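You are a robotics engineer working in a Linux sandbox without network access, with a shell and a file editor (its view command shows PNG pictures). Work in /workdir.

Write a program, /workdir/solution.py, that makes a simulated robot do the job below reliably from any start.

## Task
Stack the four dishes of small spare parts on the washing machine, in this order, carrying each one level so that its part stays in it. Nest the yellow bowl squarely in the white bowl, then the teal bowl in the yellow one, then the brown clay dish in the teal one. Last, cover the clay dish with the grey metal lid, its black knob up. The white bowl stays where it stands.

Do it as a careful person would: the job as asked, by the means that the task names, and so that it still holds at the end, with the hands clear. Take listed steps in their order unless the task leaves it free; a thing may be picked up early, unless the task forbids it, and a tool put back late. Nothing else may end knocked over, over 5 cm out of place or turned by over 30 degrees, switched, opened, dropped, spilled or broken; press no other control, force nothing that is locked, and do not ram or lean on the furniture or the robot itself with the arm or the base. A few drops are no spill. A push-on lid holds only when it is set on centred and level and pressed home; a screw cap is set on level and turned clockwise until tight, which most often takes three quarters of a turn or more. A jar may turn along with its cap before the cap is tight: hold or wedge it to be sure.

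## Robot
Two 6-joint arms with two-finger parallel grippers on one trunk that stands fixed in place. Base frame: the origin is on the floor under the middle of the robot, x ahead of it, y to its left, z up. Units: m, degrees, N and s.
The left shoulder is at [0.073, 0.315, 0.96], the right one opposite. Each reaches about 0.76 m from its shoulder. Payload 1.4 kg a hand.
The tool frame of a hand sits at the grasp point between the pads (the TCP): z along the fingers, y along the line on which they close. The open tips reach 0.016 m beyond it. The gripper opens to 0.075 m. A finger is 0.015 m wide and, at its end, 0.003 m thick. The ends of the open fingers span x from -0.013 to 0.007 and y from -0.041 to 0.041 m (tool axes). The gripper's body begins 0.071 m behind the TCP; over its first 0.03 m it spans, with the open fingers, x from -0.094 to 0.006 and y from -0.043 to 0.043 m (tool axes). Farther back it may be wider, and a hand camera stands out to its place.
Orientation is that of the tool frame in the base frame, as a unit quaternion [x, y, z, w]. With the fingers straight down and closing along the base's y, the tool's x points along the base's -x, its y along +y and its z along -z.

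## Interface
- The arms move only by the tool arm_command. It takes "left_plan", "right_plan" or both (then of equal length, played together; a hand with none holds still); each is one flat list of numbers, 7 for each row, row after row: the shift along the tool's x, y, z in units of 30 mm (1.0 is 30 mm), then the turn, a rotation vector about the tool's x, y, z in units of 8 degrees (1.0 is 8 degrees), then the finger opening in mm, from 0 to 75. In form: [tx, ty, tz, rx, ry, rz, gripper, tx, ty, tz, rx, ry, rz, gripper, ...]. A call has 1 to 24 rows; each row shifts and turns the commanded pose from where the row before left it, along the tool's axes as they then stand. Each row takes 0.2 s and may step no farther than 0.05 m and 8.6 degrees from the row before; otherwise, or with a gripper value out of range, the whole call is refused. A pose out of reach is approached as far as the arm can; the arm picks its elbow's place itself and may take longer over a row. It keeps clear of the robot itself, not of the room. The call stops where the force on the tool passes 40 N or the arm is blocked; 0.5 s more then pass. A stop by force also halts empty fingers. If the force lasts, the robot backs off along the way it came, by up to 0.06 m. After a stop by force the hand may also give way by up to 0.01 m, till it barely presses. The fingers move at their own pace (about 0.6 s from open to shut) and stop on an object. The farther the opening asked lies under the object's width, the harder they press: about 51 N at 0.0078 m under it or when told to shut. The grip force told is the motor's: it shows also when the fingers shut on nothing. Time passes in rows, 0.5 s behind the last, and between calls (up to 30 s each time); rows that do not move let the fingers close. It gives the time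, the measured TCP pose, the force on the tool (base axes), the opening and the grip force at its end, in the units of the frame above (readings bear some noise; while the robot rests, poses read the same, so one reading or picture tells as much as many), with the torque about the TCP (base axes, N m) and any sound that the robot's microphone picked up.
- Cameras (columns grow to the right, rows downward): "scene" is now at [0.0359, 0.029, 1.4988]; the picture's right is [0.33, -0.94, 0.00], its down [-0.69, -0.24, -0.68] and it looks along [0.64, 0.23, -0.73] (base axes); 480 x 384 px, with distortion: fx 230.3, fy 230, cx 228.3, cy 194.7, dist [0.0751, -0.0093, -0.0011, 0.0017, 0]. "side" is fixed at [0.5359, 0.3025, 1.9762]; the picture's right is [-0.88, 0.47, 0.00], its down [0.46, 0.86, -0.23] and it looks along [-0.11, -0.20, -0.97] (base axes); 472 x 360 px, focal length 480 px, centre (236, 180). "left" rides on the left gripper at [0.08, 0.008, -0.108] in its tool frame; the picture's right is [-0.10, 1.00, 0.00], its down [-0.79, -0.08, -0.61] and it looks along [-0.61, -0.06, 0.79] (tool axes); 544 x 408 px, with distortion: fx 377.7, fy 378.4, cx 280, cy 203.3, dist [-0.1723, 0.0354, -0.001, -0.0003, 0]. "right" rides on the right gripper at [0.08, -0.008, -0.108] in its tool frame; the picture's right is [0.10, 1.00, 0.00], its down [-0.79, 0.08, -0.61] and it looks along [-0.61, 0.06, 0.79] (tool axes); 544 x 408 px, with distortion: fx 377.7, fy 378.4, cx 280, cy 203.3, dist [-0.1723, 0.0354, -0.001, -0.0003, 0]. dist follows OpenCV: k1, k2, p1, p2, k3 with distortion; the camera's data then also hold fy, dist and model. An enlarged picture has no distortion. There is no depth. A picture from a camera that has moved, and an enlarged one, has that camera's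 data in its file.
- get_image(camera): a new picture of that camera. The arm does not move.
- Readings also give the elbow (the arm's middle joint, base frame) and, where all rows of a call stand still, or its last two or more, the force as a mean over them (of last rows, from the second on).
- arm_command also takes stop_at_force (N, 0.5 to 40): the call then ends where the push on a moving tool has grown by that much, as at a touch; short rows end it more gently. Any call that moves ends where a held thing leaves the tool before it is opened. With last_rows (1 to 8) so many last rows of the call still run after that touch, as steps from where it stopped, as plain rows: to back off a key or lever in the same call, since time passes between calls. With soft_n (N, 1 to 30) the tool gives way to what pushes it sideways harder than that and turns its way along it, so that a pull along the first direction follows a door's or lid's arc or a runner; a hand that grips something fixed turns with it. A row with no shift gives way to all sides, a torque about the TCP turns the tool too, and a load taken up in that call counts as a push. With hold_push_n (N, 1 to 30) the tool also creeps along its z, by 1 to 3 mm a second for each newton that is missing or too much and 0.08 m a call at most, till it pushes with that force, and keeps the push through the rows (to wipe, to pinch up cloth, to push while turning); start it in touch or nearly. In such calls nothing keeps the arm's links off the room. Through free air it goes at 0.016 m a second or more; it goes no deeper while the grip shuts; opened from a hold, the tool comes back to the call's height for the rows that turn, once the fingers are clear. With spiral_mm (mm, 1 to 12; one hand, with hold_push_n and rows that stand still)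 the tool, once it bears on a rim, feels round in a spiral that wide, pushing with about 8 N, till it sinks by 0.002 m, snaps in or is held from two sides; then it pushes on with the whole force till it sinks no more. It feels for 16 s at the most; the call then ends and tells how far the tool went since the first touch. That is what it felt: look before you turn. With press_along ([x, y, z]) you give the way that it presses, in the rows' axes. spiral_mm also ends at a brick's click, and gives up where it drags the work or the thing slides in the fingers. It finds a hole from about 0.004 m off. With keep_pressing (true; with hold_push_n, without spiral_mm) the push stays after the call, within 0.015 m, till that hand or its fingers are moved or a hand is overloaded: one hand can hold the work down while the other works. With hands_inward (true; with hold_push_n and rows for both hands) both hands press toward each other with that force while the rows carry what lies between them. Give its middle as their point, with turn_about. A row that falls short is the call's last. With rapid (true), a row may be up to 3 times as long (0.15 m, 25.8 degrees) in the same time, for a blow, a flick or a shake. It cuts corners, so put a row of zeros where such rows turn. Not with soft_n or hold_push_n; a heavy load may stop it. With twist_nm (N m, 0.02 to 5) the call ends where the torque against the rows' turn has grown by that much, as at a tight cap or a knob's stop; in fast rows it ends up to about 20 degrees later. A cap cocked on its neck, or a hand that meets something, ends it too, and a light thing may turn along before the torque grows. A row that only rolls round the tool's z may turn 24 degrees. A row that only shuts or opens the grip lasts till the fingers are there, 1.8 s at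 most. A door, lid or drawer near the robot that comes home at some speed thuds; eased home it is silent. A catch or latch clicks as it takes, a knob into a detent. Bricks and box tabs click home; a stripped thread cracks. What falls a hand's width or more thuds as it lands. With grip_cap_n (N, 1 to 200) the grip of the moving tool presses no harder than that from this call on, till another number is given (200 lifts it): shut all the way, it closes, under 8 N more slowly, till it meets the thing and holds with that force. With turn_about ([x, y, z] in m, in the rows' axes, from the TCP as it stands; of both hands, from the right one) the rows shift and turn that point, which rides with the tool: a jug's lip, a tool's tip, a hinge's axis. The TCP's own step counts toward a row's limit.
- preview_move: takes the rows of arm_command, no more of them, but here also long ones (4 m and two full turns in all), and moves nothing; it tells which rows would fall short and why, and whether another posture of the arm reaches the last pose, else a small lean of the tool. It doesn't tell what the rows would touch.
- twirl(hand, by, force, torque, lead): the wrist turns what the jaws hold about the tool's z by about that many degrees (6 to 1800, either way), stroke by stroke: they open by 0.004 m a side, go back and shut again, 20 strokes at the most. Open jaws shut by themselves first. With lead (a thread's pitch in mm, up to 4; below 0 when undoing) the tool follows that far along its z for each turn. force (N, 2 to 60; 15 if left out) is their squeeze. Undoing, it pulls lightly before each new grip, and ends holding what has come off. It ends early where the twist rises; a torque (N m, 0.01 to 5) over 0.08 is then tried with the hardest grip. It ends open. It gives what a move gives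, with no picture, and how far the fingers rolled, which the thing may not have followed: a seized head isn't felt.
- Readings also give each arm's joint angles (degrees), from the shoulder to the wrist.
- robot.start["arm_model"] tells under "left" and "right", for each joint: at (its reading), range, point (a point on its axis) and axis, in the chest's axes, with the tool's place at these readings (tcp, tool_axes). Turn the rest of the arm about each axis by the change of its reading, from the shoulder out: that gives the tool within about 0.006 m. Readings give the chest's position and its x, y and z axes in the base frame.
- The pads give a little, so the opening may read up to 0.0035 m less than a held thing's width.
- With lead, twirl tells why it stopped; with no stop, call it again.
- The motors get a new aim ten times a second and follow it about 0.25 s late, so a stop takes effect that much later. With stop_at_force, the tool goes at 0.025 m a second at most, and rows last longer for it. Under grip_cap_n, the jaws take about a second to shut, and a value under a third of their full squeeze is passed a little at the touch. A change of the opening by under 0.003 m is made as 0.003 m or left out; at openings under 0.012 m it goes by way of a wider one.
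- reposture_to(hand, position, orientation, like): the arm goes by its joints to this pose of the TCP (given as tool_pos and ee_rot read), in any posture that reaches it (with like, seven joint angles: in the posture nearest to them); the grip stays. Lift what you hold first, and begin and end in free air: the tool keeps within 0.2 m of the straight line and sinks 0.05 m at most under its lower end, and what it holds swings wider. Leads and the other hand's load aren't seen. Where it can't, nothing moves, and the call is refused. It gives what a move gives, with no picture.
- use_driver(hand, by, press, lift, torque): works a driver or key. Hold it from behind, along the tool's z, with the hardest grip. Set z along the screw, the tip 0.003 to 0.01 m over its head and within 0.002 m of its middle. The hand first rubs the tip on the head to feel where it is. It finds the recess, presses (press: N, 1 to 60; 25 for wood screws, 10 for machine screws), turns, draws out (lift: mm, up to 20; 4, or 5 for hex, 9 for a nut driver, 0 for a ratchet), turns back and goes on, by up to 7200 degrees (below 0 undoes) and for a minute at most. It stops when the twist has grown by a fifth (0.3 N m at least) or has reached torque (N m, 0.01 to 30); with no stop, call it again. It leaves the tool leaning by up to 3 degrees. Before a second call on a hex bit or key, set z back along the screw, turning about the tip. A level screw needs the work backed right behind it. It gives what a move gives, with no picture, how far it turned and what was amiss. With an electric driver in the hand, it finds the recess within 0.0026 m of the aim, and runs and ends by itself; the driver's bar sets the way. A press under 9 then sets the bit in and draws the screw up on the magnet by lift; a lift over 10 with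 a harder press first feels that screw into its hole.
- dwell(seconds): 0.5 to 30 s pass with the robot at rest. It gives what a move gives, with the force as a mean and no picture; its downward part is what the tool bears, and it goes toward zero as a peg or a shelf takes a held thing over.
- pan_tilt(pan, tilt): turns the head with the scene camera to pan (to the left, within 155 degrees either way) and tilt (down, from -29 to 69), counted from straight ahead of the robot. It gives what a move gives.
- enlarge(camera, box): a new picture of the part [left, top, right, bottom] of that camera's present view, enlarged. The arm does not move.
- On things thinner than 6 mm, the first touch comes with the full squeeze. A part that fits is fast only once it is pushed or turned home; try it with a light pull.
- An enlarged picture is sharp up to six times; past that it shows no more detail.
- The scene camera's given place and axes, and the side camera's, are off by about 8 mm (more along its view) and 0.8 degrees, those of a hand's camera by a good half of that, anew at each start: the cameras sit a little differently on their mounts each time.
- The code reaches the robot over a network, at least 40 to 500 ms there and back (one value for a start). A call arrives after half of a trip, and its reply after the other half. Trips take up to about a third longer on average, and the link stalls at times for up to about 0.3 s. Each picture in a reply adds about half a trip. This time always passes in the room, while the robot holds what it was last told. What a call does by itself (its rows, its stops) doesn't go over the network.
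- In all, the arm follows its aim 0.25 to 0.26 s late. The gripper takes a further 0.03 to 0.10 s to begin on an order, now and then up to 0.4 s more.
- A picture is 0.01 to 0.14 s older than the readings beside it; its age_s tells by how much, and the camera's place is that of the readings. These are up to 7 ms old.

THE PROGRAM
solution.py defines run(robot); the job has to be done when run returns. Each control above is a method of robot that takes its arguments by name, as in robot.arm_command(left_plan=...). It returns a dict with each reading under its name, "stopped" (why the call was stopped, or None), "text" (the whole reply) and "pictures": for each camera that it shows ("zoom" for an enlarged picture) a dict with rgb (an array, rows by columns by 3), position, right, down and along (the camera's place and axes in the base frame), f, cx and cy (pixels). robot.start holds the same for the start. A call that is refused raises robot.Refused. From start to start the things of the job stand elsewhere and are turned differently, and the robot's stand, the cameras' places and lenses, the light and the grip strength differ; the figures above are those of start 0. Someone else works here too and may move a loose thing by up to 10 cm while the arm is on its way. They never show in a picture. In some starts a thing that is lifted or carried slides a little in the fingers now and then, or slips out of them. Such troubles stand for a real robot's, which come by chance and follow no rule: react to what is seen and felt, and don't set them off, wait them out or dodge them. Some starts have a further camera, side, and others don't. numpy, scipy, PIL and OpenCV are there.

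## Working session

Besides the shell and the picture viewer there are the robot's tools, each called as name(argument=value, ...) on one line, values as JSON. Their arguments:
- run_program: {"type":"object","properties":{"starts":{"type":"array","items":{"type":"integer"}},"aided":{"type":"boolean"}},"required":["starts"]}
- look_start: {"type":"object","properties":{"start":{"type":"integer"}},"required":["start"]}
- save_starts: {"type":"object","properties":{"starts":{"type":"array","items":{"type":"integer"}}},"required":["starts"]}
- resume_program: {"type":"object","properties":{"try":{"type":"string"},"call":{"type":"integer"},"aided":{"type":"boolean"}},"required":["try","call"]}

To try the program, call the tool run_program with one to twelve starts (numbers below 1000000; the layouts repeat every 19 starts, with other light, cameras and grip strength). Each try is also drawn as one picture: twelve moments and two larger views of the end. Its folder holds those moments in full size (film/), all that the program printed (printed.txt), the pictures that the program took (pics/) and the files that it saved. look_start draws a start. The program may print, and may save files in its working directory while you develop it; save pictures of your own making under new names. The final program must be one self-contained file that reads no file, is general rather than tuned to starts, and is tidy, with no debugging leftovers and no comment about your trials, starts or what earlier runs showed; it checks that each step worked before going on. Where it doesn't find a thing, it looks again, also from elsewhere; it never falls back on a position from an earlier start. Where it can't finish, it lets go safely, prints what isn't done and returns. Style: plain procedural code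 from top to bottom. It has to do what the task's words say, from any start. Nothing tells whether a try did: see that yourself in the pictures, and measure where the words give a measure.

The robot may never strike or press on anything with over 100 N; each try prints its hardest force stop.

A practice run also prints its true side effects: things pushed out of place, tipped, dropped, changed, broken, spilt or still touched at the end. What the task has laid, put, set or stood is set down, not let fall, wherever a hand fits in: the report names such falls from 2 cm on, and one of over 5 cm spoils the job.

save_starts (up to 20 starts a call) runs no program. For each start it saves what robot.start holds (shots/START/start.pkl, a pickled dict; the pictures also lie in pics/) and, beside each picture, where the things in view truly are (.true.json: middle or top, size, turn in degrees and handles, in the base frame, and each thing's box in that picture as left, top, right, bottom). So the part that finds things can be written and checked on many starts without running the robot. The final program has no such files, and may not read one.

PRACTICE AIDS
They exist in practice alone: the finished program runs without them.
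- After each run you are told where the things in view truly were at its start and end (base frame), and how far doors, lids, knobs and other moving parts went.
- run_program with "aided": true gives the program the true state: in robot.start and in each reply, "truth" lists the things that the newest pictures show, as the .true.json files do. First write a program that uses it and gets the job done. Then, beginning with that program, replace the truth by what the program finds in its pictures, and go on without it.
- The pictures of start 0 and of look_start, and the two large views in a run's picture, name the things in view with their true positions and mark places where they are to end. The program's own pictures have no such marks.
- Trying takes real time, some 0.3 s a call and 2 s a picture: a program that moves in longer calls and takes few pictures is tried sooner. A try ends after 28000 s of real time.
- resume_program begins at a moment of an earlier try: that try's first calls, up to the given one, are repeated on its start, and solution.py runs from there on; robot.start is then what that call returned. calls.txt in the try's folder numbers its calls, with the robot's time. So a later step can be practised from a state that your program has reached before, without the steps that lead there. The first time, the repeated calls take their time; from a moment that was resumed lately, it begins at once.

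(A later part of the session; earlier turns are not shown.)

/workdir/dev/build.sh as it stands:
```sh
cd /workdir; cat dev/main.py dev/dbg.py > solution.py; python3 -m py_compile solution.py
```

```bash
cd /workdir && for r in 048_start39 049_start95; do echo == $r; grep  "^reel\|  at t\|  shut\|  over t\|The \|stands\|^\[" runs/$r/dbg.txt | cut -c1-250; done; cp dev/main.py dev/main_v30.py; sh dev/build.sh
```

```text
== 048_start39
reel (array([0.535, 0.072, 0.967]), array([ 0.32,  0.95, -0.03]))
   stands? clay [-3.2  3.4 -0.2] [-3.3  3.4]
reel plan 36.7 left [(array([0.528, 0.075, 0.981]), array([-26.,  40.,  52.,  58.,   4.,  -7.]), 150, 4), (array([0.486, 0.254, 0.874]), array([ -6.,  38.,  77.,  55.,   3., -15.]), 170, -230)]
  at t 321.6 w 0.0442 F [0.9, -2.1, 0.9] tcp [0.519 0.07  0.98 ] lag [-0.  2. -1.] | reel [0.525, 0.067, 0.963] 93 | clay [0.534, 0.051, 0.974] 5
  shut t 324.0 w 0.0316 F [4.6, -3.3, 1.3] tcp [0.519 0.07  0.98 ] lag [-0.  2. -1.] | reel [0.525, 0.067, 0.964] 89 | clay [0.534, 0.051, 0.974] 5
  over t 338.4 w 0.0316 F [0.3, -0.3, 1.4] tcp [0.487 0.253 0.883] lag [-1.  1.  0.] | reel [0.49, 0.254, 0.869] 90 | clay [0.534, 0.051, 0.974] 5
reel (array([0.511, 0.262, 0.866]), array([-0.14,  0.99,  0.01]))
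   stands? clay [-3.7  3.5 -0.2] [-3.5  3.7]
reel plan 7.8 left [(array([0.51 , 0.267, 0.874]), array([ 13.,  46.,  77.,  60., -35., -84.]), 145, -226), (array([0.541, 0.06 , 0.976]), array([-22.,  29.,  78.,  28., -21.,  20.]), 132, 4)]
  at t 384.7 w 0.0446 F [-5.2, -1.0, 2.1] tcp [0.497 0.259 0.87 ] lag [-2.  0. -0.] | reel [0.498, 0.255, 0.864] 90 | clay [0.534, 0.051, 0.974] 5
  shut t 387.3 w 0.0261 F [0.1, 0.8, 1.1] tcp [0.497 0.258 0.868] lag [-3. -1. -2.] | reel [0.497, 0.254, 0.864] 90 | clay [0.534, 0.051, 0.974] 5
  over t 409.4 w 0.0261 F [1.0, 0.3, 1.9] tcp [0.529 0.051 0.983] lag [-1.  3. -2.] | reel [0.532, 0.05, 0.977] 7 | clay [0.534, 0.051, 0.974] 5
reel (array([0.54 , 0.062, 0.969]), array([-0.06,  0.08,  1.  ]))
   stands? clay [-3.7  3.6 -0.7] [-4.2  4.3]
The lid: it slipped out of the fingers.
   stands? lid [ -68.3 -199.5 -152.8] [-0.4 -0.4]
   stands? clay [-3.7  3.6 -0.7] [-4.2  4.3]
   stands? lid [ 1.5 -0.1  0.2] [-4.6  4.9]
['white', 'yellow', 'teal', 'clay', 'lid'] {'clay': True}
== 049_start95
reel (array([0.486, 0.134, 0.961]), array([ 0.91,  0.41, -0.01]))
   stands? clay [-0.9  0.6 -0. ] [-0.9  0.7]
reel plan 33.0 left [(array([0.482, 0.142, 0.974]), array([-16.,  28.,  72.,  59., -22.,  46.]), 150, 2), (array([0.443, 0.327, 0.869]), array([  5.,  29.,  93.,  48.,   3., -15.]), 170, -231)]
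  at t 308.6 w 0.0441 F [6.4, -0.3, 2.6] tcp [0.489 0.125 0.985] lag [ 2.  1. -2.] | reel [0.494, 0.122, 0.963] 89 | clay [0.51, 0.115, 0.973] 2
  shut t 311.1 w 0.0315 F [0.6, 0.7, -0.6] tcp [0.49  0.125 0.985] lag [ 2.  1. -2.] | reel [0.494, 0.121, 0.963] 89 | clay [0.51, 0.115, 0.973] 2
  over t 325.8 w 0.0315 F [3.6, 0.4, 8.1] tcp [0.442 0.327 0.885] lag [-3.  1.  8.] | reel [0.442, 0.328, 0.864] 90 | clay [0.51, 0.115, 0.973] 2
reel (array([0.44 , 0.344, 0.86 ]), array([-0.35,  0.94,  0.01]))
   stands? clay [-1.7  0.5  0.4] [-1.   0.8]
reel plan 10.6 left [(array([0.438, 0.348, 0.867]), array([ 27.,  33., 102.,  50., -35., -82.]), 145, -243), (array([0.499, 0.132, 0.968]), array([-16.,  14., 102.,  19., -17.,  16.]), 132, 1)]
  at t 371.5 w 0.0454 F [-1.5, 0.1, 1.9] tcp [0.446 0.336 0.874] lag [-2. -1. -2.] | reel [0.448, 0.33, 0.864] 90 | clay [0.51, 0.115, 0.973] 2
  shut t 374.0 w 0.0258 F [-0.6, 0.2, 1.3] tcp [0.446 0.336 0.871] lag [-3. -1. -4.] | reel [0.448, 0.329, 0.864] 90 | clay [0.51, 0.115, 0.973] 2
  over t 395.7 w 0.0258 F [3.6, -1.7, 2.0] tcp [0.503 0.114 0.985] lag [-1.  2. -4.] | reel [0.508, 0.116, 0.973] 10 | clay [0.51, 0.115, 0.973] 2
reel (array([0.498, 0.133, 0.96 ]), array([-0.03,  0.03,  1.  ]))
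   stands? clay [-1.7  0.6 -0.6] [-2.1  1.3]
   stands? lid [0.1 1.4 1.1] [-2.5  1.6]
['white', 'yellow', 'teal', 'clay', 'lid'] {'clay': True}
```

run_program(starts=[104,105,106,107,108,109,110,111,112,113,114,115], aided=true)

```text
start 104: the program ran to its end; ended at 426 s after 278 calls; force stops 0; side effects: none; picture: runs/050_start104/film.png
truly, at the start (base frame, m): plastic bowl middle [0.556, 0.3, 0.883], turned 90.0 degrees; breakfast bowl top [0.616, 0.1, 0.855], turned 90.0 degrees; plastic bowl middle [0.736, -0.09, 0.883], turned 90.0 degrees; mill bowl top [0.556, 0.3, 0.855], turned 90.0 degrees; clay bowl middle [0.736, 0.28, 0.878], turned 90.0 degrees; fruit bowl top [0.736, -0.09, 0.855], turned 90.0 degrees; pot lid middle [0.486, -0.113, 0.873], turned 176.0 degrees; tumble dryer power button middle [0.384, 0.57, 0.76], slid to -0.0 (shut 0.0, open 0.002); washing machine start button middle [0.404, -0.175, 0.76], slid to -0.0 (shut 0.0, open 0.002); clothes peg middle [0.466, 0.574, 0.855], turned 53.0 degrees; arm of a yellow peg middle [0.476, 0.569, 0.855], turned to -0.0 degrees (shut 0.0, open 22.0); tumble dryer start button middle [0.384, 0.465, 0.76], slid to -0.0 (shut 0.0, open 0.002); clothes peg middle [0.481, 0.635, 0.855], turned -164.0 degrees; arm of a pink peg middle [0.476, 0.645, 0.855], turned to -0.0 degrees (shut 0.0, open 22.0); tumble dryer program dial middle [0.376, 0.725, 0.776], turned to -0.0 degrees (shut 0.0, open 315.0); arm of a pink peg middle [0.465, 0.682, 0.855], turned to -0.0 degrees (shut 0.0, open 22.0)
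truly, at the end (base frame, m): plastic bowl middle [0.617, 0.101, 0.898], turned 80.0 degrees; breakfast bowl top [0.618, 0.101, 0.855], turned 89.0 degrees; plastic bowl middle [0.618, 0.101, 0.925], turned 116.0 degrees; mill bowl top [0.617, 0.101, 0.87], turned 80.0 degrees; clay bowl middle [0.621, 0.101, 0.959], turned 74.0 degrees; fruit bowl top [0.617, 0.101, 0.896], turned 116.0 degrees; pot lid middle [0.622, 0.1, 1.01], turned -158.0 degrees; clothes peg middle [0.466, 0.574, 0.855], turned 53.0 degrees; arm of a yellow peg middle [0.476, 0.569, 0.855], turned to -0.0 degrees (shut 0.0, open 22.0); clothes peg middle [0.483, 0.47, 0.855], turned 121.0 degrees; arm of a red peg middle [0.491, 0.477, 0.855], turned to -0.0 degrees (shut 0.0, open 22.0); clothes peg middle [0.506, 0.53, 0.855], turned 113.0 degrees; arm of a blue peg middle [0.515, 0.536, 0.855], turned to -0.0 degrees (shut 0.0, open 22.0); clothes peg middle [0.481, 0.635, 0.855], turned -164.0 degrees; arm of a pink peg middle [0.476, 0.645, 0.855], turned to -0.0 degrees (shut 0.0, open 22.0); arm of a pink peg middle [0.465, 0.682, 0.855], turned to -0.0 degrees (shut 0.0, open 22.0)
truly, parts that move: tumble dryer power button slides from 0 (shut) to 2 (open) mm: -0 at the start, -0 to -0 on the way, -0 at the end; washing machine start button slides from 0 (shut) to 2 (open) mm: -0 at the start, -0 to -0 on the way, -0 at the end; arm of a yellow peg turns from 0 (shut) to 22 (open) degrees: -0 at the start, -0 to -0 on the way, -0 at the end; tumble dryer start button slides from 0 (shut) to 2 (open) mm: -0 at the start, -0 to -0 on the way, -0 at the end; arm of a pink peg turns from 0 (shut) to 22 (open) degrees: -0 at the start, -0 to -0 on the way, -0 at the end; tumble dryer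 program dial turns from 0 (shut) to 315 (open) degrees: -0 at the start, -0 to -0 on the way, -0 at the end; arm of a pink peg turns from 0 (shut) to 22 (open) degrees: -0 at the start, -0 to -0 on the way, -0 at the end; washing machine power button slides from 0 (shut) to 2 (open) mm: -0 at the start, -0 to -0 on the way, -0 at the end
Done: the dishes are stacked and covered.

start 105: the program ran to its end; ended at 324 s after 271 calls; force stops 0; side effects: none; picture: runs/050_start105/film.png
truly, at the start (base frame, m): plastic bowl middle [0.5, 0.168, 0.883], turned 90.0 degrees; breakfast bowl top [0.56, -0.032, 0.855], turned 90.0 degrees; plastic bowl middle [0.68, -0.222, 0.883], turned 90.0 degrees; mill bowl top [0.5, 0.168, 0.855], turned 90.0 degrees; clay bowl middle [0.68, 0.148, 0.878], turned 90.0 degrees; fruit bowl top [0.68, -0.222, 0.855], turned 90.0 degrees; pot lid middle [0.491, -0.237, 0.873], turned -161.0 degrees; clothes peg middle [0.483, 0.37, 0.855], turned 121.0 degrees; arm of a red peg middle [0.491, 0.377, 0.855], turned to -0.0 degrees (shut 0.0, open 22.0); washing machine start button middle [0.404, -0.275, 0.76], slid to -0.0 (shut 0.0, open 0.002); tumble dryer start button middle [0.384, 0.365, 0.76], slid to -0.0 (shut 0.0, open 0.002); coat button middle [0.5, 0.168, 0.857], turned 90.0 degrees; clothes peg middle [0.506, 0.43, 0.855], turned 113.0 degrees; washing machine power button middle [0.404, -0.17, 0.76], slid to -0.0 (shut 0.0, open 0.002); arm of a blue peg middle [0.515, 0.436, 0.855], turned to -0.0 degrees (shut 0.0, open 22.0); arm of a yellow peg middle [0.476, 0.469, 0.855], turned to -0.0 degrees (shut 0.0, open 22.0)
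truly, at the end (base frame, m): plastic bowl middle [0.563, -0.026, 0.902], turned 67.0 degrees; breakfast bowl top [0.563, -0.026, 0.855], turned 92.0 degrees; plastic bowl middle [0.563, -0.026, 0.934], turned 111.0 degrees; mill bowl top [0.564, -0.026, 0.874], turned 67.0 degrees; clay bowl middle [0.561, -0.027, 0.971], turned 61.0 degrees; fruit bowl top [0.564, -0.026, 0.906], turned 111.0 degrees; pot lid middle [0.56, -0.026, 1.022], turned -147.0 degrees; arm of a pink peg middle [0.476, 0.545, 0.855], turned to -0.0 degrees (shut 0.0, open 22.0); clothes peg middle [0.466, 0.474, 0.855], turned 53.0 degrees; clothes peg middle [0.481, 0.535, 0.855], turned -164.0 degrees; arm of a pink peg middle [0.465, 0.582, 0.855], turned to -0.0 degrees (shut 0.0, open 22.0); arm of a yellow peg middle [0.476, 0.469, 0.855], turned to -0.0 degrees (shut 0.0, open 22.0); clothes peg middle [0.465, 0.593, 0.855], turned -10.0 degrees; clothes peg middle [0.506, 0.43, 0.855], turned 113.0 degrees; arm of a green peg middle [0.538, 0.553, 0.855], turned to -0.0 degrees (shut 0.0, open 22.0); arm of a blue peg middle [0.515, 0.436, 0.855], turned to -0.0 degrees (shut 0.0, open 22.0)
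truly, parts that move: arm of a red peg turns from 0 (shut) to 22 (open) degrees: -0 at the start, -0 to -0 on the way, -0 at the end; washing machine start button slides from 0 (shut) to 2 (open) mm: -0 at the start, -0 to -0 on the way, -0 at the end; tumble dryer start button slides from 0 (shut) to 2 (open) mm: -0 at the start, -0 to -0 on the way, -0 at the end; washing machine power button slides from 0 (shut) to 2 (open) mm: -0 at the start, -0 to -0 on the way, -0 at the end; arm of a blue peg turns from 0 (shut) to 22 (open) degrees: -0 at the start, -0 to -0 on the way, -0 at the end; arm of a yellow peg turns from 0 (shut) to 22 (open) degrees: -0 at the start, -0 to -0 on the way, -0 at the end; arm of a pink peg turns from 0 (shut) to 22 (open) degrees: -0 at the start, -0 to -0 on the way, -0 at the end; arm of a pink peg turns from 0 (shut) to 22 (open) degrees: -0 at the start, -0 to -0 on the way, -0 at the end
Done: the dishes are stacked and covered.
!! jump lid t 106.5 108.6 [ 0.491 -0.237  0.873] [ 0.528 -0.18   0.873] tool 0.14 -> 0.14

start 106: the program ran to its end; ended at 346 s after 267 calls; force stops 0; side effects: none; picture: runs/050_start106/film.png
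truly, at the start (base frame, m): plastic bowl middle [0.55, 0.26, 0.883], turned 90.0 degrees; breakfast bowl top [0.61, 0.06, 0.855], turned 90.0 degrees; plastic bowl middle [0.73, -0.13, 0.883], turned 90.0 degrees; mill bowl top [0.55, 0.26, 0.855], turned 90.0 degrees; clay bowl middle [0.73, 0.24, 0.878], turned 90.0 degrees; fruit bowl top [0.73, -0.13, 0.855], turned 90.0 degrees; pot lid middle [0.55, -0.15, 0.873], turned 90.0 degrees; coat button middle [0.55, 0.26, 0.857], turned 90.0 degrees; washing machine soap drawer middle [0.537, 0.266, 0.77], slid to 0.0 (shut 0.0, open 0.2); washing machine start button middle [0.454, -0.175, 0.76], slid to -0.0 (shut 0.0, open 0.002); tumble dryer start button middle [0.434, 0.465, 0.76], slid to -0.0 (shut 0.0, open 0.002); clothes peg middle [0.533, 0.47, 0.855], turned 121.0 degrees; arm of a red peg middle [0.541, 0.477, 0.855], turned to -0.0 degrees (shut 0.0, open 22.0); washing machine program dial middle [0.446, 0.085, 0.776], turned to -0.0 degrees (shut 0.0, open 315.0); washing machine power button middle [0.454, -0.07, 0.76], slid to -0.0 (shut 0.0, open 0.002); clothes peg middle [0.556, 0.53, 0.855], turned 113.0 degrees
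truly, at the end (base frame, m): plastic bowl middle [0.612, 0.06, 0.906], turned 76.0 degrees; breakfast bowl top [0.612, 0.061, 0.855], turned 91.0 degrees; plastic bowl middle [0.612, 0.062, 0.937], turned 83.0 degrees; mill bowl top [0.613, 0.06, 0.877], turned 76.0 degrees; clay bowl middle [0.607, 0.06, 0.97], turned 72.0 degrees; fruit bowl top [0.614, 0.062, 0.909], turned 83.0 degrees; pot lid middle [0.611, 0.063, 1.021], turned 111.0 degrees; clothes peg middle [0.516, 0.574, 0.855], turned 53.0 degrees; arm of a yellow peg middle [0.526, 0.569, 0.855], turned to -0.0 degrees (shut 0.0, open 22.0); clothes peg middle [0.533, 0.47, 0.855], turned 121.0 degrees; arm of a red peg middle [0.541, 0.477, 0.855], turned to -0.0 degrees (shut 0.0, open 22.0); clothes peg middle [0.556, 0.53, 0.855], turned 113.0 degrees; arm of a blue peg middle [0.565, 0.536, 0.855], turned to -0.0 degrees (shut 0.0, open 22.0); clothes peg middle [0.531, 0.635, 0.855], turned -164.0 degrees; arm of a pink peg middle [0.526, 0.645, 0.855], turned to -0.0 degrees (shut 0.0, open 22.0); arm of a pink peg middle [0.515, 0.682, 0.855], turned to -0.0 degrees (shut 0.0, open 22.0)
truly, parts that move: washing machine soap drawer slides from 0 (shut) to 200 (open) mm: 0 at the start, 0 to 0 on the way, 0 at the end; washing machine start button slides from 0 (shut) to 2 (open) mm: -0 at the start, -0 to -0 on the way, -0 at the end; tumble dryer start button slides from 0 (shut) to 2 (open) mm: -0 at the start, -0 to -0 on the way, -0 at the end; arm of a red peg turns from 0 (shut) to 22 (open) degrees: -0 at the start, -0 to -0 on the way, -0 at the end; washing machine program dial turns from 0 (shut) to 315 (open) degrees: -0 at the start, -0 to -0 on the way, -0 at the end; washing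 machine power button slides from 0 (shut) to 2 (open) mm: -0 at the start, -0 to -0 on the way, -0 at the end; arm of a yellow peg turns from 0 (shut) to 22 (open) degrees: -0 at the start, -0 to -0 on the way, -0 at the end; arm of a blue peg turns from 0 (shut) to 22 (open) degrees: -0 at the start, -0 to -0 on the way, -0 at the end
Done: the dishes are stacked and covered.

start 107: the program ran to its end; ended at 329 s after 270 calls; force stops 0; side effects: none; picture: runs/050_start107/film.png
truly, at the start (base frame, m): plastic bowl middle [0.5, 0.252, 0.883], turned 90.0 degrees; breakfast bowl top [0.56, 0.052, 0.855], turned 90.0 degrees; plastic bowl middle [0.68, -0.138, 0.883], turned 90.0 degrees; mill bowl top [0.5, 0.252, 0.855], turned 90.0 degrees; clay bowl middle [0.68, 0.232, 0.878], turned 90.0 degrees; fruit bowl top [0.68, -0.138, 0.855], turned 90.0 degrees; pot lid middle [0.5, -0.158, 0.873], turned 90.0 degrees; washing machine start button middle [0.404, -0.175, 0.76], slid to -0.0 (shut 0.0, open 0.002); coat button middle [0.5, 0.252, 0.857], turned 90.0 degrees; washing machine soap drawer middle [0.487, 0.266, 0.77], slid to 0.0 (shut 0.0, open 0.2); tumble dryer start button middle [0.384, 0.465, 0.76], slid to -0.0 (shut 0.0, open 0.002); clothes peg middle [0.483, 0.47, 0.855], turned 121.0 degrees; washing machine program dial middle [0.396, 0.085, 0.776], turned to -0.0 degrees (shut 0.0, open 315.0); washing machine power button middle [0.404, -0.07, 0.76], slid to -0.0 (shut 0.0, open 0.002); arm of a red peg middle [0.491, 0.477, 0.855], turned to -0.0 degrees (shut 0.0, open 22.0); clothes peg middle [0.506, 0.53, 0.855], turned 113.0 degrees
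truly, at the end (base frame, m): plastic bowl middle [0.562, 0.053, 0.905], turned 76.0 degrees; breakfast bowl top [0.562, 0.053, 0.855], turned 90.0 degrees; plastic bowl middle [0.561, 0.053, 0.931], turned 112.0 degrees; mill bowl top [0.563, 0.053, 0.877], turned 76.0 degrees; clay bowl middle [0.561, 0.053, 0.968], turned 82.0 degrees; fruit bowl top [0.562, 0.053, 0.903], turned 112.0 degrees; pot lid middle [0.562, 0.054, 1.019], turned 110.0 degrees; clothes peg middle [0.466, 0.574, 0.855], turned 53.0 degrees; arm of a yellow peg middle [0.476, 0.569, 0.855], turned to -0.0 degrees (shut 0.0, open 22.0); clothes peg middle [0.483, 0.47, 0.855], turned 121.0 degrees; arm of a red peg middle [0.491, 0.477, 0.855], turned to -0.0 degrees (shut 0.0, open 22.0); clothes peg middle [0.506, 0.53, 0.855], turned 113.0 degrees; arm of a blue peg middle [0.515, 0.536, 0.855], turned to -0.0 degrees (shut 0.0, open 22.0); clothes peg middle [0.481, 0.635, 0.855], turned -164.0 degrees; arm of a pink peg middle [0.476, 0.645, 0.855], turned to -0.0 degrees (shut 0.0, open 22.0); arm of a pink peg middle [0.465, 0.682, 0.855], turned to -0.0 degrees (shut 0.0, open 22.0)
truly, parts that move: washing machine start button slides from 0 (shut) to 2 (open) mm: -0 at the start, -0 to -0 on the way, -0 at the end; washing machine soap drawer slides from 0 (shut) to 200 (open) mm: 0 at the start, 0 to 0 on the way, 0 at the end; tumble dryer start button slides from 0 (shut) to 2 (open) mm: -0 at the start, -0 to -0 on the way, -0 at the end; washing machine program dial turns from 0 (shut) to 315 (open) degrees: -0 at the start, -0 to -0 on the way, -0 at the end; washing machine power button slides from 0 (shut) to 2 (open) mm: -0 at the start, -0 to -0 on the way, -0 at the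 end; arm of a red peg turns from 0 (shut) to 22 (open) degrees: -0 at the start, -0 to -0 on the way, -0 at the end; arm of a blue peg turns from 0 (shut) to 22 (open) degrees: -0 at the start, -0 to -0 on the way, -0 at the end; arm of a green peg turns from 0 (shut) to 22 (open) degrees: -0 at the start, -0 to -0 on the way, -0 at the end
Done: the dishes are stacked and covered.

start 108: the program ran to its end; ended at 323 s after 268 calls; force stops 0; side effects: none; picture: runs/050_start108/film.png
truly, at the start (base frame, m): plastic bowl middle [0.421, 0.25, 0.883], turned 90.0 degrees; breakfast bowl top [0.481, 0.05, 0.855], turned 90.0 degrees; plastic bowl middle [0.601, -0.14, 0.883], turned 90.0 degrees; mill bowl top [0.421, 0.25, 0.855], turned 90.0 degrees; clay bowl middle [0.601, 0.23, 0.878], turned 90.0 degrees; fruit bowl top [0.601, -0.14, 0.855], turned 90.0 degrees; pot lid middle [0.421, -0.16, 0.873], turned 90.0 degrees; coat button middle [0.421, 0.25, 0.857], turned 90.0 degrees; clothes peg middle [0.433, 0.42, 0.855], turned 121.0 degrees; arm of a red peg middle [0.441, 0.427, 0.855], turned to -0.0 degrees (shut 0.0, open 22.0); washing machine start button middle [0.354, -0.225, 0.76], slid to -0.0 (shut 0.0, open 0.002); washing machine soap drawer middle [0.437, 0.216, 0.77], slid to 0.0 (shut 0.0, open 0.2); arm of a yellow peg middle [0.532, 0.421, 0.855], turned to -0.0 degrees (shut 0.0, open 22.0); clothes peg middle [0.529, 0.432, 0.855], turned 4.0 degrees; clothes peg middle [0.456, 0.48, 0.855], turned 113.0 degrees; arm of a blue peg middle [0.465, 0.486, 0.855], turned to -0.0 degrees (shut 0.0, open 22.0)
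truly, at the end (base frame, m): plastic bowl middle [0.483, 0.05, 0.904], turned 68.0 degrees; breakfast bowl top [0.482, 0.05, 0.855], turned 91.0 degrees; plastic bowl middle [0.482, 0.051, 0.931], turned 104.0 degrees; mill bowl top [0.483, 0.05, 0.876], turned 68.0 degrees; clay bowl middle [0.482, 0.05, 0.968], turned 64.0 degrees; fruit bowl top [0.483, 0.051, 0.903], turned 104.0 degrees; pot lid middle [0.481, 0.05, 1.019], turned 107.0 degrees; clothes peg middle [0.416, 0.524, 0.855], turned 53.0 degrees; arm of a yellow peg middle [0.426, 0.519, 0.855], turned to -0.0 degrees (shut 0.0, open 22.0); clothes peg middle [0.431, 0.585, 0.855], turned -164.0 degrees; arm of a pink peg middle [0.426, 0.595, 0.855], turned to -0.0 degrees (shut 0.0, open 22.0); clothes peg middle [0.456, 0.48, 0.855], turned 113.0 degrees; arm of a blue peg middle [0.465, 0.486, 0.855], turned to -0.0 degrees (shut 0.0, open 22.0); arm of a pink peg middle [0.415, 0.632, 0.855], turned to -0.0 degrees (shut 0.0, open 22.0); clothes peg middle [0.433, 0.42, 0.855], turned 121.0 degrees; clothes peg middle [0.415, 0.643, 0.855], turned -10.0 degrees
truly, parts that move: arm of a red peg turns from 0 (shut) to 22 (open) degrees: -0 at the start, -0 to -0 on the way, -0 at the end; washing machine start button slides from 0 (shut) to 2 (open) mm: -0 at the start, -0 to -0 on the way, -0 at the end; washing machine soap drawer slides from 0 (shut) to 200 (open) mm: 0 at the start, 0 to 0 on the way, 0 at the end; arm of a yellow peg turns from 0 (shut) to 22 (open) degrees: -0 at the start, -0 to -0 on the way, -0 at the end; arm of a blue peg turns from 0 (shut) to 22 (open) degrees: -0 at the start, -0 to -0 on the way, -0 at the end; washing machine power button slides from 0 (shut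) to 2 (open) mm: -0 at the start, -0 to -0 on the way, -0 at the end; arm of a pink peg turns from 0 (shut) to 22 (open) degrees: -0 at the start, -0 to -0 on the way, -0 at the end; arm of a pink peg turns from 0 (shut) to 22 (open) degrees: -0 at the start, -0 to -0 on the way, -0 at the end
Done: the dishes are stacked and covered.

start 109: the program ran to its end; ended at 308 s after 261 calls; force stops 0; side effects: none; picture: runs/050_start109/film.png
truly, at the start (base frame, m): plastic bowl middle [0.55, 0.316, 0.883], turned 90.0 degrees; breakfast bowl top [0.61, 0.116, 0.855], turned 90.0 degrees; plastic bowl middle [0.73, -0.074, 0.883], turned 90.0 degrees; mill bowl top [0.55, 0.316, 0.855], turned 90.0 degrees; clay bowl middle [0.73, 0.296, 0.878], turned 90.0 degrees; fruit bowl top [0.73, -0.074, 0.855], turned 90.0 degrees; pot lid middle [0.534, -0.071, 0.873], turned 104.0 degrees; tumble dryer power button middle [0.434, 0.62, 0.76], slid to -0.0 (shut 0.0, open 0.002); tumble dryer start button middle [0.434, 0.515, 0.76], slid to -0.0 (shut 0.0, open 0.002); washing machine start button middle [0.454, -0.125, 0.76], slid to -0.0 (shut 0.0, open 0.002); clothes peg middle [0.533, 0.52, 0.855], turned 121.0 degrees; arm of a red peg middle [0.541, 0.527, 0.855], turned to -0.0 degrees (shut 0.0, open 22.0); tumble dryer program dial middle [0.426, 0.775, 0.776], turned to -0.0 degrees (shut 0.0, open 315.0); clothes peg middle [0.531, 0.685, 0.855], turned -164.0 degrees; arm of a pink peg middle [0.526, 0.695, 0.855], turned to -0.0 degrees (shut 0.0, open 22.0); clothes peg middle [0.556, 0.58, 0.855], turned 113.0 degrees
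truly, at the end (base frame, m): plastic bowl middle [0.611, 0.117, 0.906], turned 69.0 degrees; breakfast bowl top [0.611, 0.117, 0.855], turned 89.0 degrees; plastic bowl middle [0.612, 0.118, 0.937], turned 98.0 degrees; mill bowl top [0.611, 0.117, 0.878], turned 69.0 degrees; clay bowl middle [0.61, 0.114, 0.971], turned 77.0 degrees; fruit bowl top [0.612, 0.118, 0.909], turned 98.0 degrees; pot lid middle [0.613, 0.119, 1.021], turned 124.0 degrees; clothes peg middle [0.533, 0.52, 0.855], turned 121.0 degrees; arm of a red peg middle [0.541, 0.527, 0.855], turned to -0.0 degrees (shut 0.0, open 22.0); clothes peg middle [0.556, 0.58, 0.855], turned 113.0 degrees; arm of a blue peg middle [0.565, 0.586, 0.855], turned to -0.0 degrees (shut 0.0, open 22.0); clothes peg middle [0.531, 0.685, 0.855], turned -164.0 degrees; arm of a pink peg middle [0.526, 0.695, 0.855], turned to -0.0 degrees (shut 0.0, open 22.0); arm of a green peg middle [0.621, 0.571, 0.855], turned to -0.0 degrees (shut 0.0, open 22.0); arm of a pink peg middle [0.515, 0.732, 0.855], turned to -0.0 degrees (shut 0.0, open 22.0); clothes peg middle [0.629, 0.532, 0.855], turned 4.0 degrees
truly, parts that move: tumble dryer power button slides from 0 (shut) to 2 (open) mm: -0 at the start, -0 to -0 on the way, -0 at the end; tumble dryer start button slides from 0 (shut) to 2 (open) mm: -0 at the start, -0 to -0 on the way, -0 at the end; washing machine start button slides from 0 (shut) to 2 (open) mm: -0 at the start, -0 to -0 on the way, -0 at the end; arm of a red peg turns from 0 (shut) to 22 (open) degrees: -0 at the start, -0 to -0 on the way, -0 at the end; tumble dryer program dial turns from 0 (shut) to 315 (open) degrees: -0 at the start, -0 to -0 on the way, -0 at the end; arm of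 a pink peg turns from 0 (shut) to 22 (open) degrees: -0 at the start, -0 to -0 on the way, -0 at the end; arm of a pink peg turns from 0 (shut) to 22 (open) degrees: -0 at the start, -0 to -0 on the way, -0 at the end; arm of a pink peg turns from 0 (shut) to 22 (open) degrees: -0 at the start, -0 to -0 on the way, -0 at the end
Done: the dishes are stacked and covered.

start 110: the program ran to its end; ended at 349 s after 239 calls; force stops 0; side effects: none; picture: runs/050_start110/film.png
truly, at the start (base frame, m): plastic bowl middle [0.5, 0.213, 0.883], turned 90.0 degrees; breakfast bowl top [0.56, 0.013, 0.855], turned 90.0 degrees; plastic bowl middle [0.68, -0.177, 0.883], turned 90.0 degrees; mill bowl top [0.5, 0.213, 0.855], turned 90.0 degrees; clay bowl middle [0.68, 0.193, 0.878], turned 90.0 degrees; fruit bowl top [0.68, -0.177, 0.855], turned 90.0 degrees; pot lid middle [0.5, -0.197, 0.873], turned 90.0 degrees; coat button middle [0.5, 0.213, 0.857], turned 90.0 degrees; washing machine start button middle [0.404, -0.225, 0.76], slid to -0.0 (shut 0.0, open 0.002); clothes peg middle [0.483, 0.42, 0.855], turned 121.0 degrees; arm of a red peg middle [0.491, 0.427, 0.855], turned to -0.0 degrees (shut 0.0, open 22.0); tumble dryer start button middle [0.384, 0.415, 0.76], slid to -0.0 (shut 0.0, open 0.002); washing machine soap drawer middle [0.487, 0.216, 0.77], slid to 0.0 (shut 0.0, open 0.2); clothes peg middle [0.506, 0.48, 0.855], turned 113.0 degrees; washing machine power button middle [0.404, -0.12, 0.76], slid to -0.0 (shut 0.0, open 0.002); arm of a blue peg middle [0.515, 0.486, 0.855], turned to -0.0 degrees (shut 0.0, open 22.0)
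truly, at the end (base frame, m): plastic bowl middle [0.561, 0.014, 0.905], turned 69.0 degrees; breakfast bowl top [0.561, 0.014, 0.855], turned 90.0 degrees; plastic bowl middle [0.561, 0.015, 0.937], turned 113.0 degrees; mill bowl top [0.561, 0.015, 0.877], turned 69.0 degrees; clay bowl middle [0.558, 0.013, 0.972], turned 64.0 degrees; fruit bowl top [0.563, 0.015, 0.909], turned 113.0 degrees; pot lid middle [0.558, 0.013, 1.023], turned 110.0 degrees; clothes peg middle [0.466, 0.524, 0.855], turned 53.0 degrees; arm of a yellow peg middle [0.476, 0.519, 0.855], turned to -0.0 degrees (shut 0.0, open 22.0); clothes peg middle [0.481, 0.585, 0.855], turned -164.0 degrees; arm of a pink peg middle [0.476, 0.595, 0.855], turned to -0.0 degrees (shut 0.0, open 22.0); arm of a pink peg middle [0.465, 0.632, 0.855], turned to -0.0 degrees (shut 0.0, open 22.0); clothes peg middle [0.506, 0.48, 0.855], turned 113.0 degrees; clothes peg middle [0.465, 0.643, 0.855], turned -10.0 degrees; arm of a blue peg middle [0.515, 0.486, 0.855], turned to -0.0 degrees (shut 0.0, open 22.0); clothes peg middle [0.483, 0.42, 0.855], turned 121.0 degrees
truly, parts that move: washing machine start button slides from 0 (shut) to 2 (open) mm: -0 at the start, -0 to -0 on the way, -0 at the end; arm of a red peg turns from 0 (shut) to 22 (open) degrees: -0 at the start, -0 to -0 on the way, -0 at the end; tumble dryer start button slides from 0 (shut) to 2 (open) mm: -0 at the start, -0 to -0 on the way, -0 at the end; washing machine soap drawer slides from 0 (shut) to 200 (open) mm: 0 at the start, 0 to 0 on the way, 0 at the end; washing machine power button slides from 0 (shut) to 2 (open) mm: -0 at the start, -0 to -0 on the way, -0 at the end; arm of a blue peg turns from 0 (shut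) to 22 (open) degrees: -0 at the start, -0 to -0 on the way, -0 at the end; arm of a yellow peg turns from 0 (shut) to 22 (open) degrees: -0 at the start, -0 to -0 on the way, -0 at the end; arm of a pink peg turns from 0 (shut) to 22 (open) degrees: -0 at the start, -0 to -0 on the way, -0 at the end
Done: the dishes are stacked and covered.

start 111: the program ran to its end; ended at 378 s after 266 calls; force stops 0; side effects: none; picture: runs/050_start111/film.png
truly, at the start (base frame, m): plastic bowl middle [0.544, 0.25, 0.883], turned 90.0 degrees; breakfast bowl top [0.604, 0.05, 0.855], turned 90.0 degrees; plastic bowl middle [0.724, -0.14, 0.883], turned 90.0 degrees; mill bowl top [0.544, 0.25, 0.855], turned 90.0 degrees; clay bowl middle [0.724, 0.23, 0.878], turned 90.0 degrees; fruit bowl top [0.724, -0.14, 0.855], turned 90.0 degrees; pot lid middle [0.514, -0.186, 0.873], turned 0.0 degrees; washing machine start button middle [0.404, -0.225, 0.76], slid to -0.0 (shut 0.0, open 0.002); clothes peg middle [0.483, 0.42, 0.855], turned 121.0 degrees; coat button middle [0.544, 0.25, 0.857], turned 90.0 degrees; arm of a red peg middle [0.491, 0.427, 0.855], turned to -0.0 degrees (shut 0.0, open 22.0); tumble dryer start button middle [0.384, 0.415, 0.76], slid to -0.0 (shut 0.0, open 0.002); washing machine soap drawer middle [0.487, 0.216, 0.77], slid to 0.0 (shut 0.0, open 0.2); clothes peg middle [0.506, 0.48, 0.855], turned 113.0 degrees; washing machine power button middle [0.404, -0.12, 0.76], slid to -0.0 (shut 0.0, open 0.002); arm of a blue peg middle [0.515, 0.486, 0.855], turned to -0.0 degrees (shut 0.0, open 22.0)
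truly, at the end (base frame, m): plastic bowl middle [0.605, 0.051, 0.906], turned 69.0 degrees; breakfast bowl top [0.604, 0.051, 0.855], turned 89.0 degrees; plastic bowl middle [0.604, 0.051, 0.933], turned 105.0 degrees; mill bowl top [0.605, 0.051, 0.878], turned 69.0 degrees; clay bowl middle [0.603, 0.051, 0.97], turned 72.0 degrees; fruit bowl top [0.605, 0.051, 0.904], turned 105.0 degrees; pot lid middle [0.605, 0.053, 1.021], turned 20.0 degrees; clothes peg middle [0.466, 0.524, 0.855], turned 53.0 degrees; arm of a yellow peg middle [0.476, 0.519, 0.855], turned to -0.0 degrees (shut 0.0, open 22.0); clothes peg middle [0.481, 0.585, 0.855], turned -164.0 degrees; arm of a pink peg middle [0.476, 0.595, 0.855], turned to -0.0 degrees (shut 0.0, open 22.0); clothes peg middle [0.506, 0.48, 0.855], turned 113.0 degrees; arm of a pink peg middle [0.465, 0.632, 0.855], turned to -0.0 degrees (shut 0.0, open 22.0); arm of a blue peg middle [0.515, 0.486, 0.855], turned to -0.0 degrees (shut 0.0, open 22.0); clothes peg middle [0.465, 0.643, 0.855], turned -10.0 degrees; clothes peg middle [0.483, 0.42, 0.855], turned 121.0 degrees
truly, parts that move: washing machine start button slides from 0 (shut) to 2 (open) mm: -0 at the start, -0 to -0 on the way, -0 at the end; arm of a red peg turns from 0 (shut) to 22 (open) degrees: -0 at the start, -0 to -0 on the way, -0 at the end; tumble dryer start button slides from 0 (shut) to 2 (open) mm: -0 at the start, -0 to -0 on the way, -0 at the end; washing machine soap drawer slides from 0 (shut) to 200 (open) mm: 0 at the start, 0 to 0 on the way, 0 at the end; washing machine power button slides from 0 (shut) to 2 (open) mm: -0 at the start, -0 to -0 on the way, -0 at the end; arm of a blue peg turns from 0 (shut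) to 22 (open) degrees: -0 at the start, -0 to -0 on the way, -0 at the end; arm of a yellow peg turns from 0 (shut) to 22 (open) degrees: -0 at the start, -0 to -0 on the way, -0 at the end; arm of a pink peg turns from 0 (shut) to 22 (open) degrees: -0 at the start, -0 to -0 on the way, -0 at the end
Done: the dishes are stacked and covered.

start 112: the program ran to its end; ended at 511 s after 289 calls; force stops 0; side effects: button tipped; picture: runs/050_start112/film.png
truly, at the start (base frame, m): plastic bowl middle [0.55, 0.329, 0.883], turned 90.0 degrees; breakfast bowl top [0.61, 0.129, 0.855], turned 90.0 degrees; plastic bowl middle [0.73, -0.061, 0.883], turned 90.0 degrees; mill bowl top [0.55, 0.329, 0.855], turned 90.0 degrees; clay bowl middle [0.73, 0.309, 0.878], turned 90.0 degrees; fruit bowl top [0.73, -0.061, 0.855], turned 90.0 degrees; pot lid middle [0.55, -0.081, 0.873], turned 90.0 degrees; tumble dryer power button middle [0.434, 0.62, 0.76], slid to -0.0 (shut 0.0, open 0.002); tumble dryer start button middle [0.434, 0.515, 0.76], slid to -0.0 (shut 0.0, open 0.002); washing machine start button middle [0.454, -0.125, 0.76], slid to -0.0 (shut 0.0, open 0.002); clothes peg middle [0.516, 0.624, 0.855], turned 53.0 degrees; arm of a yellow peg middle [0.526, 0.619, 0.855], turned to -0.0 degrees (shut 0.0, open 22.0); clothes peg middle [0.533, 0.52, 0.855], turned 121.0 degrees; tumble dryer program dial middle [0.426, 0.775, 0.776], turned to -0.0 degrees (shut 0.0, open 315.0); arm of a red peg middle [0.541, 0.527, 0.855], turned to -0.0 degrees (shut 0.0, open 22.0); clothes peg middle [0.531, 0.685, 0.855], turned -164.0 degrees
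truly, at the end (base frame, m): plastic bowl middle [0.608, 0.137, 0.896], turned 52.0 degrees; breakfast bowl top [0.606, 0.136, 0.855], turned 91.0 degrees; plastic bowl middle [0.694, -0.018, 0.883], turned 103.0 degrees; mill bowl top [0.608, 0.137, 0.868], turned 52.0 degrees; clay bowl middle [0.73, 0.309, 0.878], turned 90.0 degrees; fruit bowl top [0.694, -0.018, 0.855], turned 103.0 degrees; pot lid middle [0.55, -0.081, 0.873], turned 90.0 degrees; clothes peg middle [0.533, 0.52, 0.855], turned 121.0 degrees; arm of a red peg middle [0.541, 0.527, 0.855], turned to -0.0 degrees (shut 0.0, open 22.0); clothes peg middle [0.516, 0.624, 0.855], turned 53.0 degrees; arm of a yellow peg middle [0.526, 0.619, 0.855], turned to -0.0 degrees (shut 0.0, open 22.0); clothes peg middle [0.556, 0.58, 0.855], turned 113.0 degrees; arm of a blue peg middle [0.565, 0.586, 0.855], turned to -0.0 degrees (shut 0.0, open 22.0); clothes peg middle [0.531, 0.685, 0.855], turned -164.0 degrees; arm of a pink peg middle [0.526, 0.695, 0.855], turned to -0.0 degrees (shut 0.0, open 22.0); arm of a green peg middle [0.621, 0.571, 0.855], turned to -0.0 degrees (shut 0.0, open 22.0)
truly, parts that move: tumble dryer power button slides from 0 (shut) to 2 (open) mm: -0 at the start, -0 to -0 on the way, -0 at the end; tumble dryer start button slides from 0 (shut) to 2 (open) mm: -0 at the start, -0 to -0 on the way, -0 at the end; washing machine start button slides from 0 (shut) to 2 (open) mm: -0 at the start, -0 to -0 on the way, -0 at the end; arm of a yellow peg turns from 0 (shut) to 22 (open) degrees: -0 at the start, -0 to -0 on the way, -0 at the end; tumble dryer program dial turns from 0 (shut) to 315 (open) degrees: -0 at the start, -0 to -0 on the way, -0 at the end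; arm of a red peg turns from 0 (shut) to 22 (open) degrees: -0 at the start, -0 to -0 on the way, -0 at the end; arm of a pink peg turns from 0 (shut) to 22 (open) degrees: -0 at the start, -0 to -0 on the way, -0 at the end; washing machine power button slides from 0 (shut) to 2 (open) mm: -0 at the start, -0 to -0 on the way, -0 at the end
  !! t 53.1 stopped stopped in row 9 (left hand): the held thing left the tool; the commanded pose is now the measured o
The yellow bowl: it slipped out of the fingers.
  !! t 196.0 stopped stopped in row 11 (right hand): the held thing left the tool; the commanded pose is now the measure
The teal bowl: it slipped out of the fingers.
  !! t 240.4 left hand out of reach, approached as far as the arm can row 1 (row 1: the arm is stretched; short by 0.006
The teal bowl: the left arm didn't get there: out of reach.
The teal bowl: the head doesn't see it in the hand.
The teal bowl: the head doesn't see it in the hand.
The teal bowl: the head doesn't see it in the hand.
The teal bowl: the head doesn't see it in the hand.
Giving up: the teal bowl won't go on the stack.
Not done: the teal bowl is not on the stack; the clay dish is not on the stack; the lid is not on the stack.

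start 113: the program ran to its end; ended at 329 s after 267 calls; force stops 0; side effects: none; picture: runs/050_start113/film.png
truly, at the start (base frame, m): plastic bowl middle [0.45, 0.281, 0.883], turned 90.0 degrees; breakfast bowl top [0.51, 0.081, 0.855], turned 90.0 degrees; plastic bowl middle [0.63, -0.109, 0.883], turned 90.0 degrees; mill bowl top [0.45, 0.281, 0.855], turned 90.0 degrees; clay bowl middle [0.63, 0.261, 0.878], turned 90.0 degrees; fruit bowl top [0.63, -0.109, 0.855], turned 90.0 degrees; pot lid middle [0.435, -0.153, 0.873], turned -66.0 degrees; coat button middle [0.45, 0.281, 0.857], turned 90.0 degrees; washing machine start button middle [0.354, -0.225, 0.76], slid to -0.0 (shut 0.0, open 0.002); tumble dryer start button middle [0.334, 0.415, 0.76], slid to -0.0 (shut 0.0, open 0.002); clothes peg middle [0.433, 0.42, 0.855], turned 121.0 degrees; arm of a red peg middle [0.441, 0.427, 0.855], turned to -0.0 degrees (shut 0.0, open 22.0); washing machine soap drawer middle [0.437, 0.216, 0.77], slid to 0.0 (shut 0.0, open 0.2); washing machine power button middle [0.354, -0.12, 0.76], slid to -0.0 (shut 0.0, open 0.002); clothes peg middle [0.456, 0.48, 0.855], turned 113.0 degrees; arm of a blue peg middle [0.465, 0.486, 0.855], turned to -0.0 degrees (shut 0.0, open 22.0)
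truly, at the end (base frame, m): plastic bowl middle [0.51, 0.081, 0.906], turned 71.0 degrees; breakfast bowl top [0.51, 0.081, 0.855], turned 89.0 degrees; plastic bowl middle [0.51, 0.081, 0.933], turned 107.0 degrees; mill bowl top [0.511, 0.081, 0.878], turned 71.0 degrees; clay bowl middle [0.511, 0.081, 0.97], turned 75.0 degrees; fruit bowl top [0.511, 0.081, 0.905], turned 107.0 degrees; pot lid middle [0.508, 0.082, 1.021], turned -80.0 degrees; clothes peg middle [0.416, 0.524, 0.855], turned 53.0 degrees; arm of a yellow peg middle [0.426, 0.519, 0.855], turned to -0.0 degrees (shut 0.0, open 22.0); clothes peg middle [0.431, 0.585, 0.855], turned -164.0 degrees; arm of a pink peg middle [0.426, 0.595, 0.855], turned to -0.0 degrees (shut 0.0, open 22.0); clothes peg middle [0.456, 0.48, 0.855], turned 113.0 degrees; arm of a blue peg middle [0.465, 0.486, 0.855], turned to -0.0 degrees (shut 0.0, open 22.0); arm of a red peg middle [0.441, 0.427, 0.855], turned to -0.0 degrees (shut 0.0, open 22.0); clothes peg middle [0.433, 0.42, 0.855], turned 121.0 degrees; arm of a pink peg middle [0.415, 0.632, 0.855], turned to -0.0 degrees (shut 0.0, open 22.0)
truly, parts that move: washing machine start button slides from 0 (shut) to 2 (open) mm: -0 at the start, -0 to -0 on the way, -0 at the end; tumble dryer start button slides from 0 (shut) to 2 (open) mm: -0 at the start, -0 to -0 on the way, -0 at the end; arm of a red peg turns from 0 (shut) to 22 (open) degrees: -0 at the start, -0 to -0 on the way, -0 at the end; washing machine soap drawer slides from 0 (shut) to 200 (open) mm: 0 at the start, 0 to 0 on the way, 0 at the end; washing machine power button slides from 0 (shut) to 2 (open) mm: -0 at the start, -0 to -0 on the way, -0 at the end; arm of a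 blue peg turns from 0 (shut) to 22 (open) degrees: -0 at the start, -0 to -0 on the way, -0 at the end; arm of a yellow peg turns from 0 (shut) to 22 (open) degrees: -0 at the start, -0 to -0 on the way, -0 at the end; arm of a pink peg turns from 0 (shut) to 22 (open) degrees: -0 at the start, -0 to -0 on the way, -0 at the end
The lid: it is no longer where it was seen.
Done: the dishes are stacked and covered.
!! jump lid t 233.5 235.8 [ 0.435 -0.153  0.873] [ 0.473 -0.07   0.873] tool 0.12 -> 0.10

start 114: the program ran to its end; ended at 422 s after 321 calls; force stops 0; side effects: none; picture: runs/050_start114/film.png
truly, at the start (base frame, m): plastic bowl middle [0.45, 0.314, 0.883], turned 90.0 degrees; breakfast bowl top [0.51, 0.114, 0.855], turned 90.0 degrees; plastic bowl middle [0.63, -0.076, 0.883], turned 90.0 degrees; mill bowl top [0.45, 0.314, 0.855], turned 90.0 degrees; clay bowl middle [0.63, 0.294, 0.878], turned 90.0 degrees; fruit bowl top [0.63, -0.076, 0.855], turned 90.0 degrees; pot lid middle [0.45, -0.096, 0.873], turned 90.0 degrees; tumble dryer power button middle [0.334, 0.62, 0.76], slid to -0.0 (shut 0.0, open 0.002); tumble dryer start button middle [0.334, 0.515, 0.76], slid to -0.0 (shut 0.0, open 0.002); clothes peg middle [0.416, 0.624, 0.855], turned 53.0 degrees; clothes peg middle [0.433, 0.52, 0.855], turned 121.0 degrees; arm of a red peg middle [0.441, 0.527, 0.855], turned to -0.0 degrees (shut 0.0, open 22.0); clothes peg middle [0.456, 0.58, 0.855], turned 113.0 degrees; arm of a blue peg middle [0.465, 0.586, 0.855], turned to -0.0 degrees (shut 0.0, open 22.0); arm of a pink peg middle [0.415, 0.732, 0.855], turned to -0.0 degrees (shut 0.0, open 22.0); washing machine start button middle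 [0.354, -0.125, 0.76], slid to -0.0 (shut 0.0, open 0.002)
truly, at the end (base frame, m): plastic bowl middle [0.503, 0.109, 0.896], turned 60.0 degrees; breakfast bowl top [0.503, 0.109, 0.855], turned 95.0 degrees; plastic bowl middle [0.503, 0.109, 0.923], turned 96.0 degrees; mill bowl top [0.503, 0.109, 0.868], turned 60.0 degrees; clay bowl middle [0.501, 0.109, 0.96], turned 71.0 degrees; fruit bowl top [0.503, 0.109, 0.895], turned 96.0 degrees; pot lid middle [0.502, 0.108, 1.011], turned 113.0 degrees; clothes peg middle [0.433, 0.52, 0.855], turned 121.0 degrees; arm of a red peg middle [0.441, 0.527, 0.855], turned to -0.0 degrees (shut 0.0, open 22.0); clothes peg middle [0.456, 0.58, 0.855], turned 113.0 degrees; arm of a blue peg middle [0.465, 0.586, 0.855], turned to -0.0 degrees (shut 0.0, open 22.0); clothes peg middle [0.416, 0.624, 0.855], turned 53.0 degrees; arm of a green peg middle [0.521, 0.571, 0.855], turned to -0.0 degrees (shut 0.0, open 22.0); clothes peg middle [0.529, 0.532, 0.855], turned 4.0 degrees; arm of a yellow peg middle [0.532, 0.521, 0.855], turned to -0.0 degrees (shut 0.0, open 22.0); clothes peg middle [0.524, 0.581, 0.855], turned -28.0 degrees
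truly, parts that move: tumble dryer power button slides from 0 (shut) to 2 (open) mm: -0 at the start, -0 to -0 on the way, -0 at the end; tumble dryer start button slides from 0 (shut) to 2 (open) mm: -0 at the start, -0 to -0 on the way, -0 at the end; arm of a red peg turns from 0 (shut) to 22 (open) degrees: -0 at the start, -0 to -0 on the way, -0 at the end; arm of a blue peg turns from 0 (shut) to 22 (open) degrees: -0 at the start, -0 to -0 on the way, -0 at the end; arm of a pink peg turns from 0 (shut) to 22 (open) degrees: -0 at the start, -0 to -0 on the way, -0 at the end; washing machine start button slides from 0 (shut) to 2 (open) mm: -0 at the start, -0 to -0 on the way, -0 at the end; arm of a green peg turns from 0 (shut) to 22 (open) degrees: -0 at the start, -0 to -0 on the way, -0 at the end; arm of a yellow peg turns from 0 (shut) to 22 (open) degrees: -0 at the start, -0 to -0 on the way, -0 at the end
Done: the dishes are stacked and covered.

start 115: the program ran to its end; ended at 296 s after 255 calls; force stops 0; side effects: none; picture: runs/050_start115/film.png
truly, at the start (base frame, m): plastic bowl middle [0.471, 0.25, 0.883], turned 90.0 degrees; breakfast bowl top [0.531, 0.05, 0.855], turned 90.0 degrees; plastic bowl middle [0.651, -0.14, 0.883], turned 90.0 degrees; mill bowl top [0.471, 0.25, 0.855], turned 90.0 degrees; clay bowl middle [0.651, 0.23, 0.878], turned 90.0 degrees; fruit bowl top [0.651, -0.14, 0.855], turned 90.0 degrees; pot lid middle [0.471, -0.16, 0.873], turned 90.0 degrees; washing machine start button middle [0.404, -0.225, 0.76], slid to -0.0 (shut 0.0, open 0.002); coat button middle [0.471, 0.25, 0.857], turned 90.0 degrees; tumble dryer start button middle [0.384, 0.415, 0.76], slid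 to -0.0 (shut 0.0, open 0.002); clothes peg middle [0.483, 0.42, 0.855], turned 121.0 degrees; washing machine power button middle [0.404, -0.12, 0.76], slid to -0.0 (shut 0.0, open 0.002); arm of a red peg middle [0.491, 0.427, 0.855], turned to -0.0 degrees (shut 0.0, open 22.0); washing machine soap drawer middle [0.487, 0.216, 0.77], slid to 0.0 (shut 0.0, open 0.2); tumble dryer power button middle [0.384, 0.52, 0.76], slid to -0.0 (shut 0.0, open 0.002); clothes peg middle [0.506, 0.48, 0.855], turned 113.0 degrees
truly, at the end (base frame, m): plastic bowl middle [0.533, 0.05, 0.906], turned 72.0 degrees; breakfast bowl top [0.533, 0.05, 0.855], turned 90.0 degrees; plastic bowl middle [0.533, 0.05, 0.933], turned 108.0 degrees; mill bowl top [0.533, 0.05, 0.878], turned 72.0 degrees; clay bowl middle [0.536, 0.051, 0.968], turned 67.0 degrees; fruit bowl top [0.533, 0.05, 0.905], turned 108.0 degrees; pot lid middle [0.532, 0.051, 1.018], turned 111.0 degrees; clothes peg middle [0.466, 0.524, 0.855], turned 53.0 degrees; arm of a yellow peg middle [0.476, 0.519, 0.855], turned to -0.0 degrees (shut 0.0, open 22.0); clothes peg middle [0.481, 0.585, 0.855], turned -164.0 degrees; arm of a pink peg middle [0.476, 0.595, 0.855], turned to -0.0 degrees (shut 0.0, open 22.0); clothes peg middle [0.506, 0.48, 0.855], turned 113.0 degrees; arm of a pink peg middle [0.465, 0.632, 0.855], turned to -0.0 degrees (shut 0.0, open 22.0); arm of a blue peg middle [0.515, 0.486, 0.855], turned to -0.0 degrees (shut 0.0, open 22.0); clothes peg middle [0.483, 0.42, 0.855], turned 121.0 degrees; clothes peg middle [0.465, 0.643, 0.855], turned -10.0 degrees
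truly, parts that move: washing machine start button slides from 0 (shut) to 2 (open) mm: -0 at the start, -0 to -0 on the way, -0 at the end; tumble dryer start button slides from 0 (shut) to 2 (open) mm: -0 at the start, -0 to -0 on the way, -0 at the end; washing machine power button slides from 0 (shut) to 2 (open) mm: -0 at the start, -0 to -0 on the way, -0 at the end; arm of a red peg turns from 0 (shut) to 22 (open) degrees: -0 at the start, -0 to -0 on the way, -0 at the end; washing machine soap drawer slides from 0 (shut) to 200 (open) mm: 0 at the start, 0 to 0 on the way, 0 at the end; tumble dryer power button slides from 0 (shut) to 2 (open) mm: -0 at the start, -0 to -0 on the way, -0 at the end; arm of a yellow peg turns from 0 (shut) to 22 (open) degrees: -0 at the start, -0 to -0 on the way, -0 at the end; arm of a pink peg turns from 0 (shut) to 22 (open) degrees: -0 at the start, -0 to -0 on the way, -0 at the end
Done: the dishes are stacked and covered.
```

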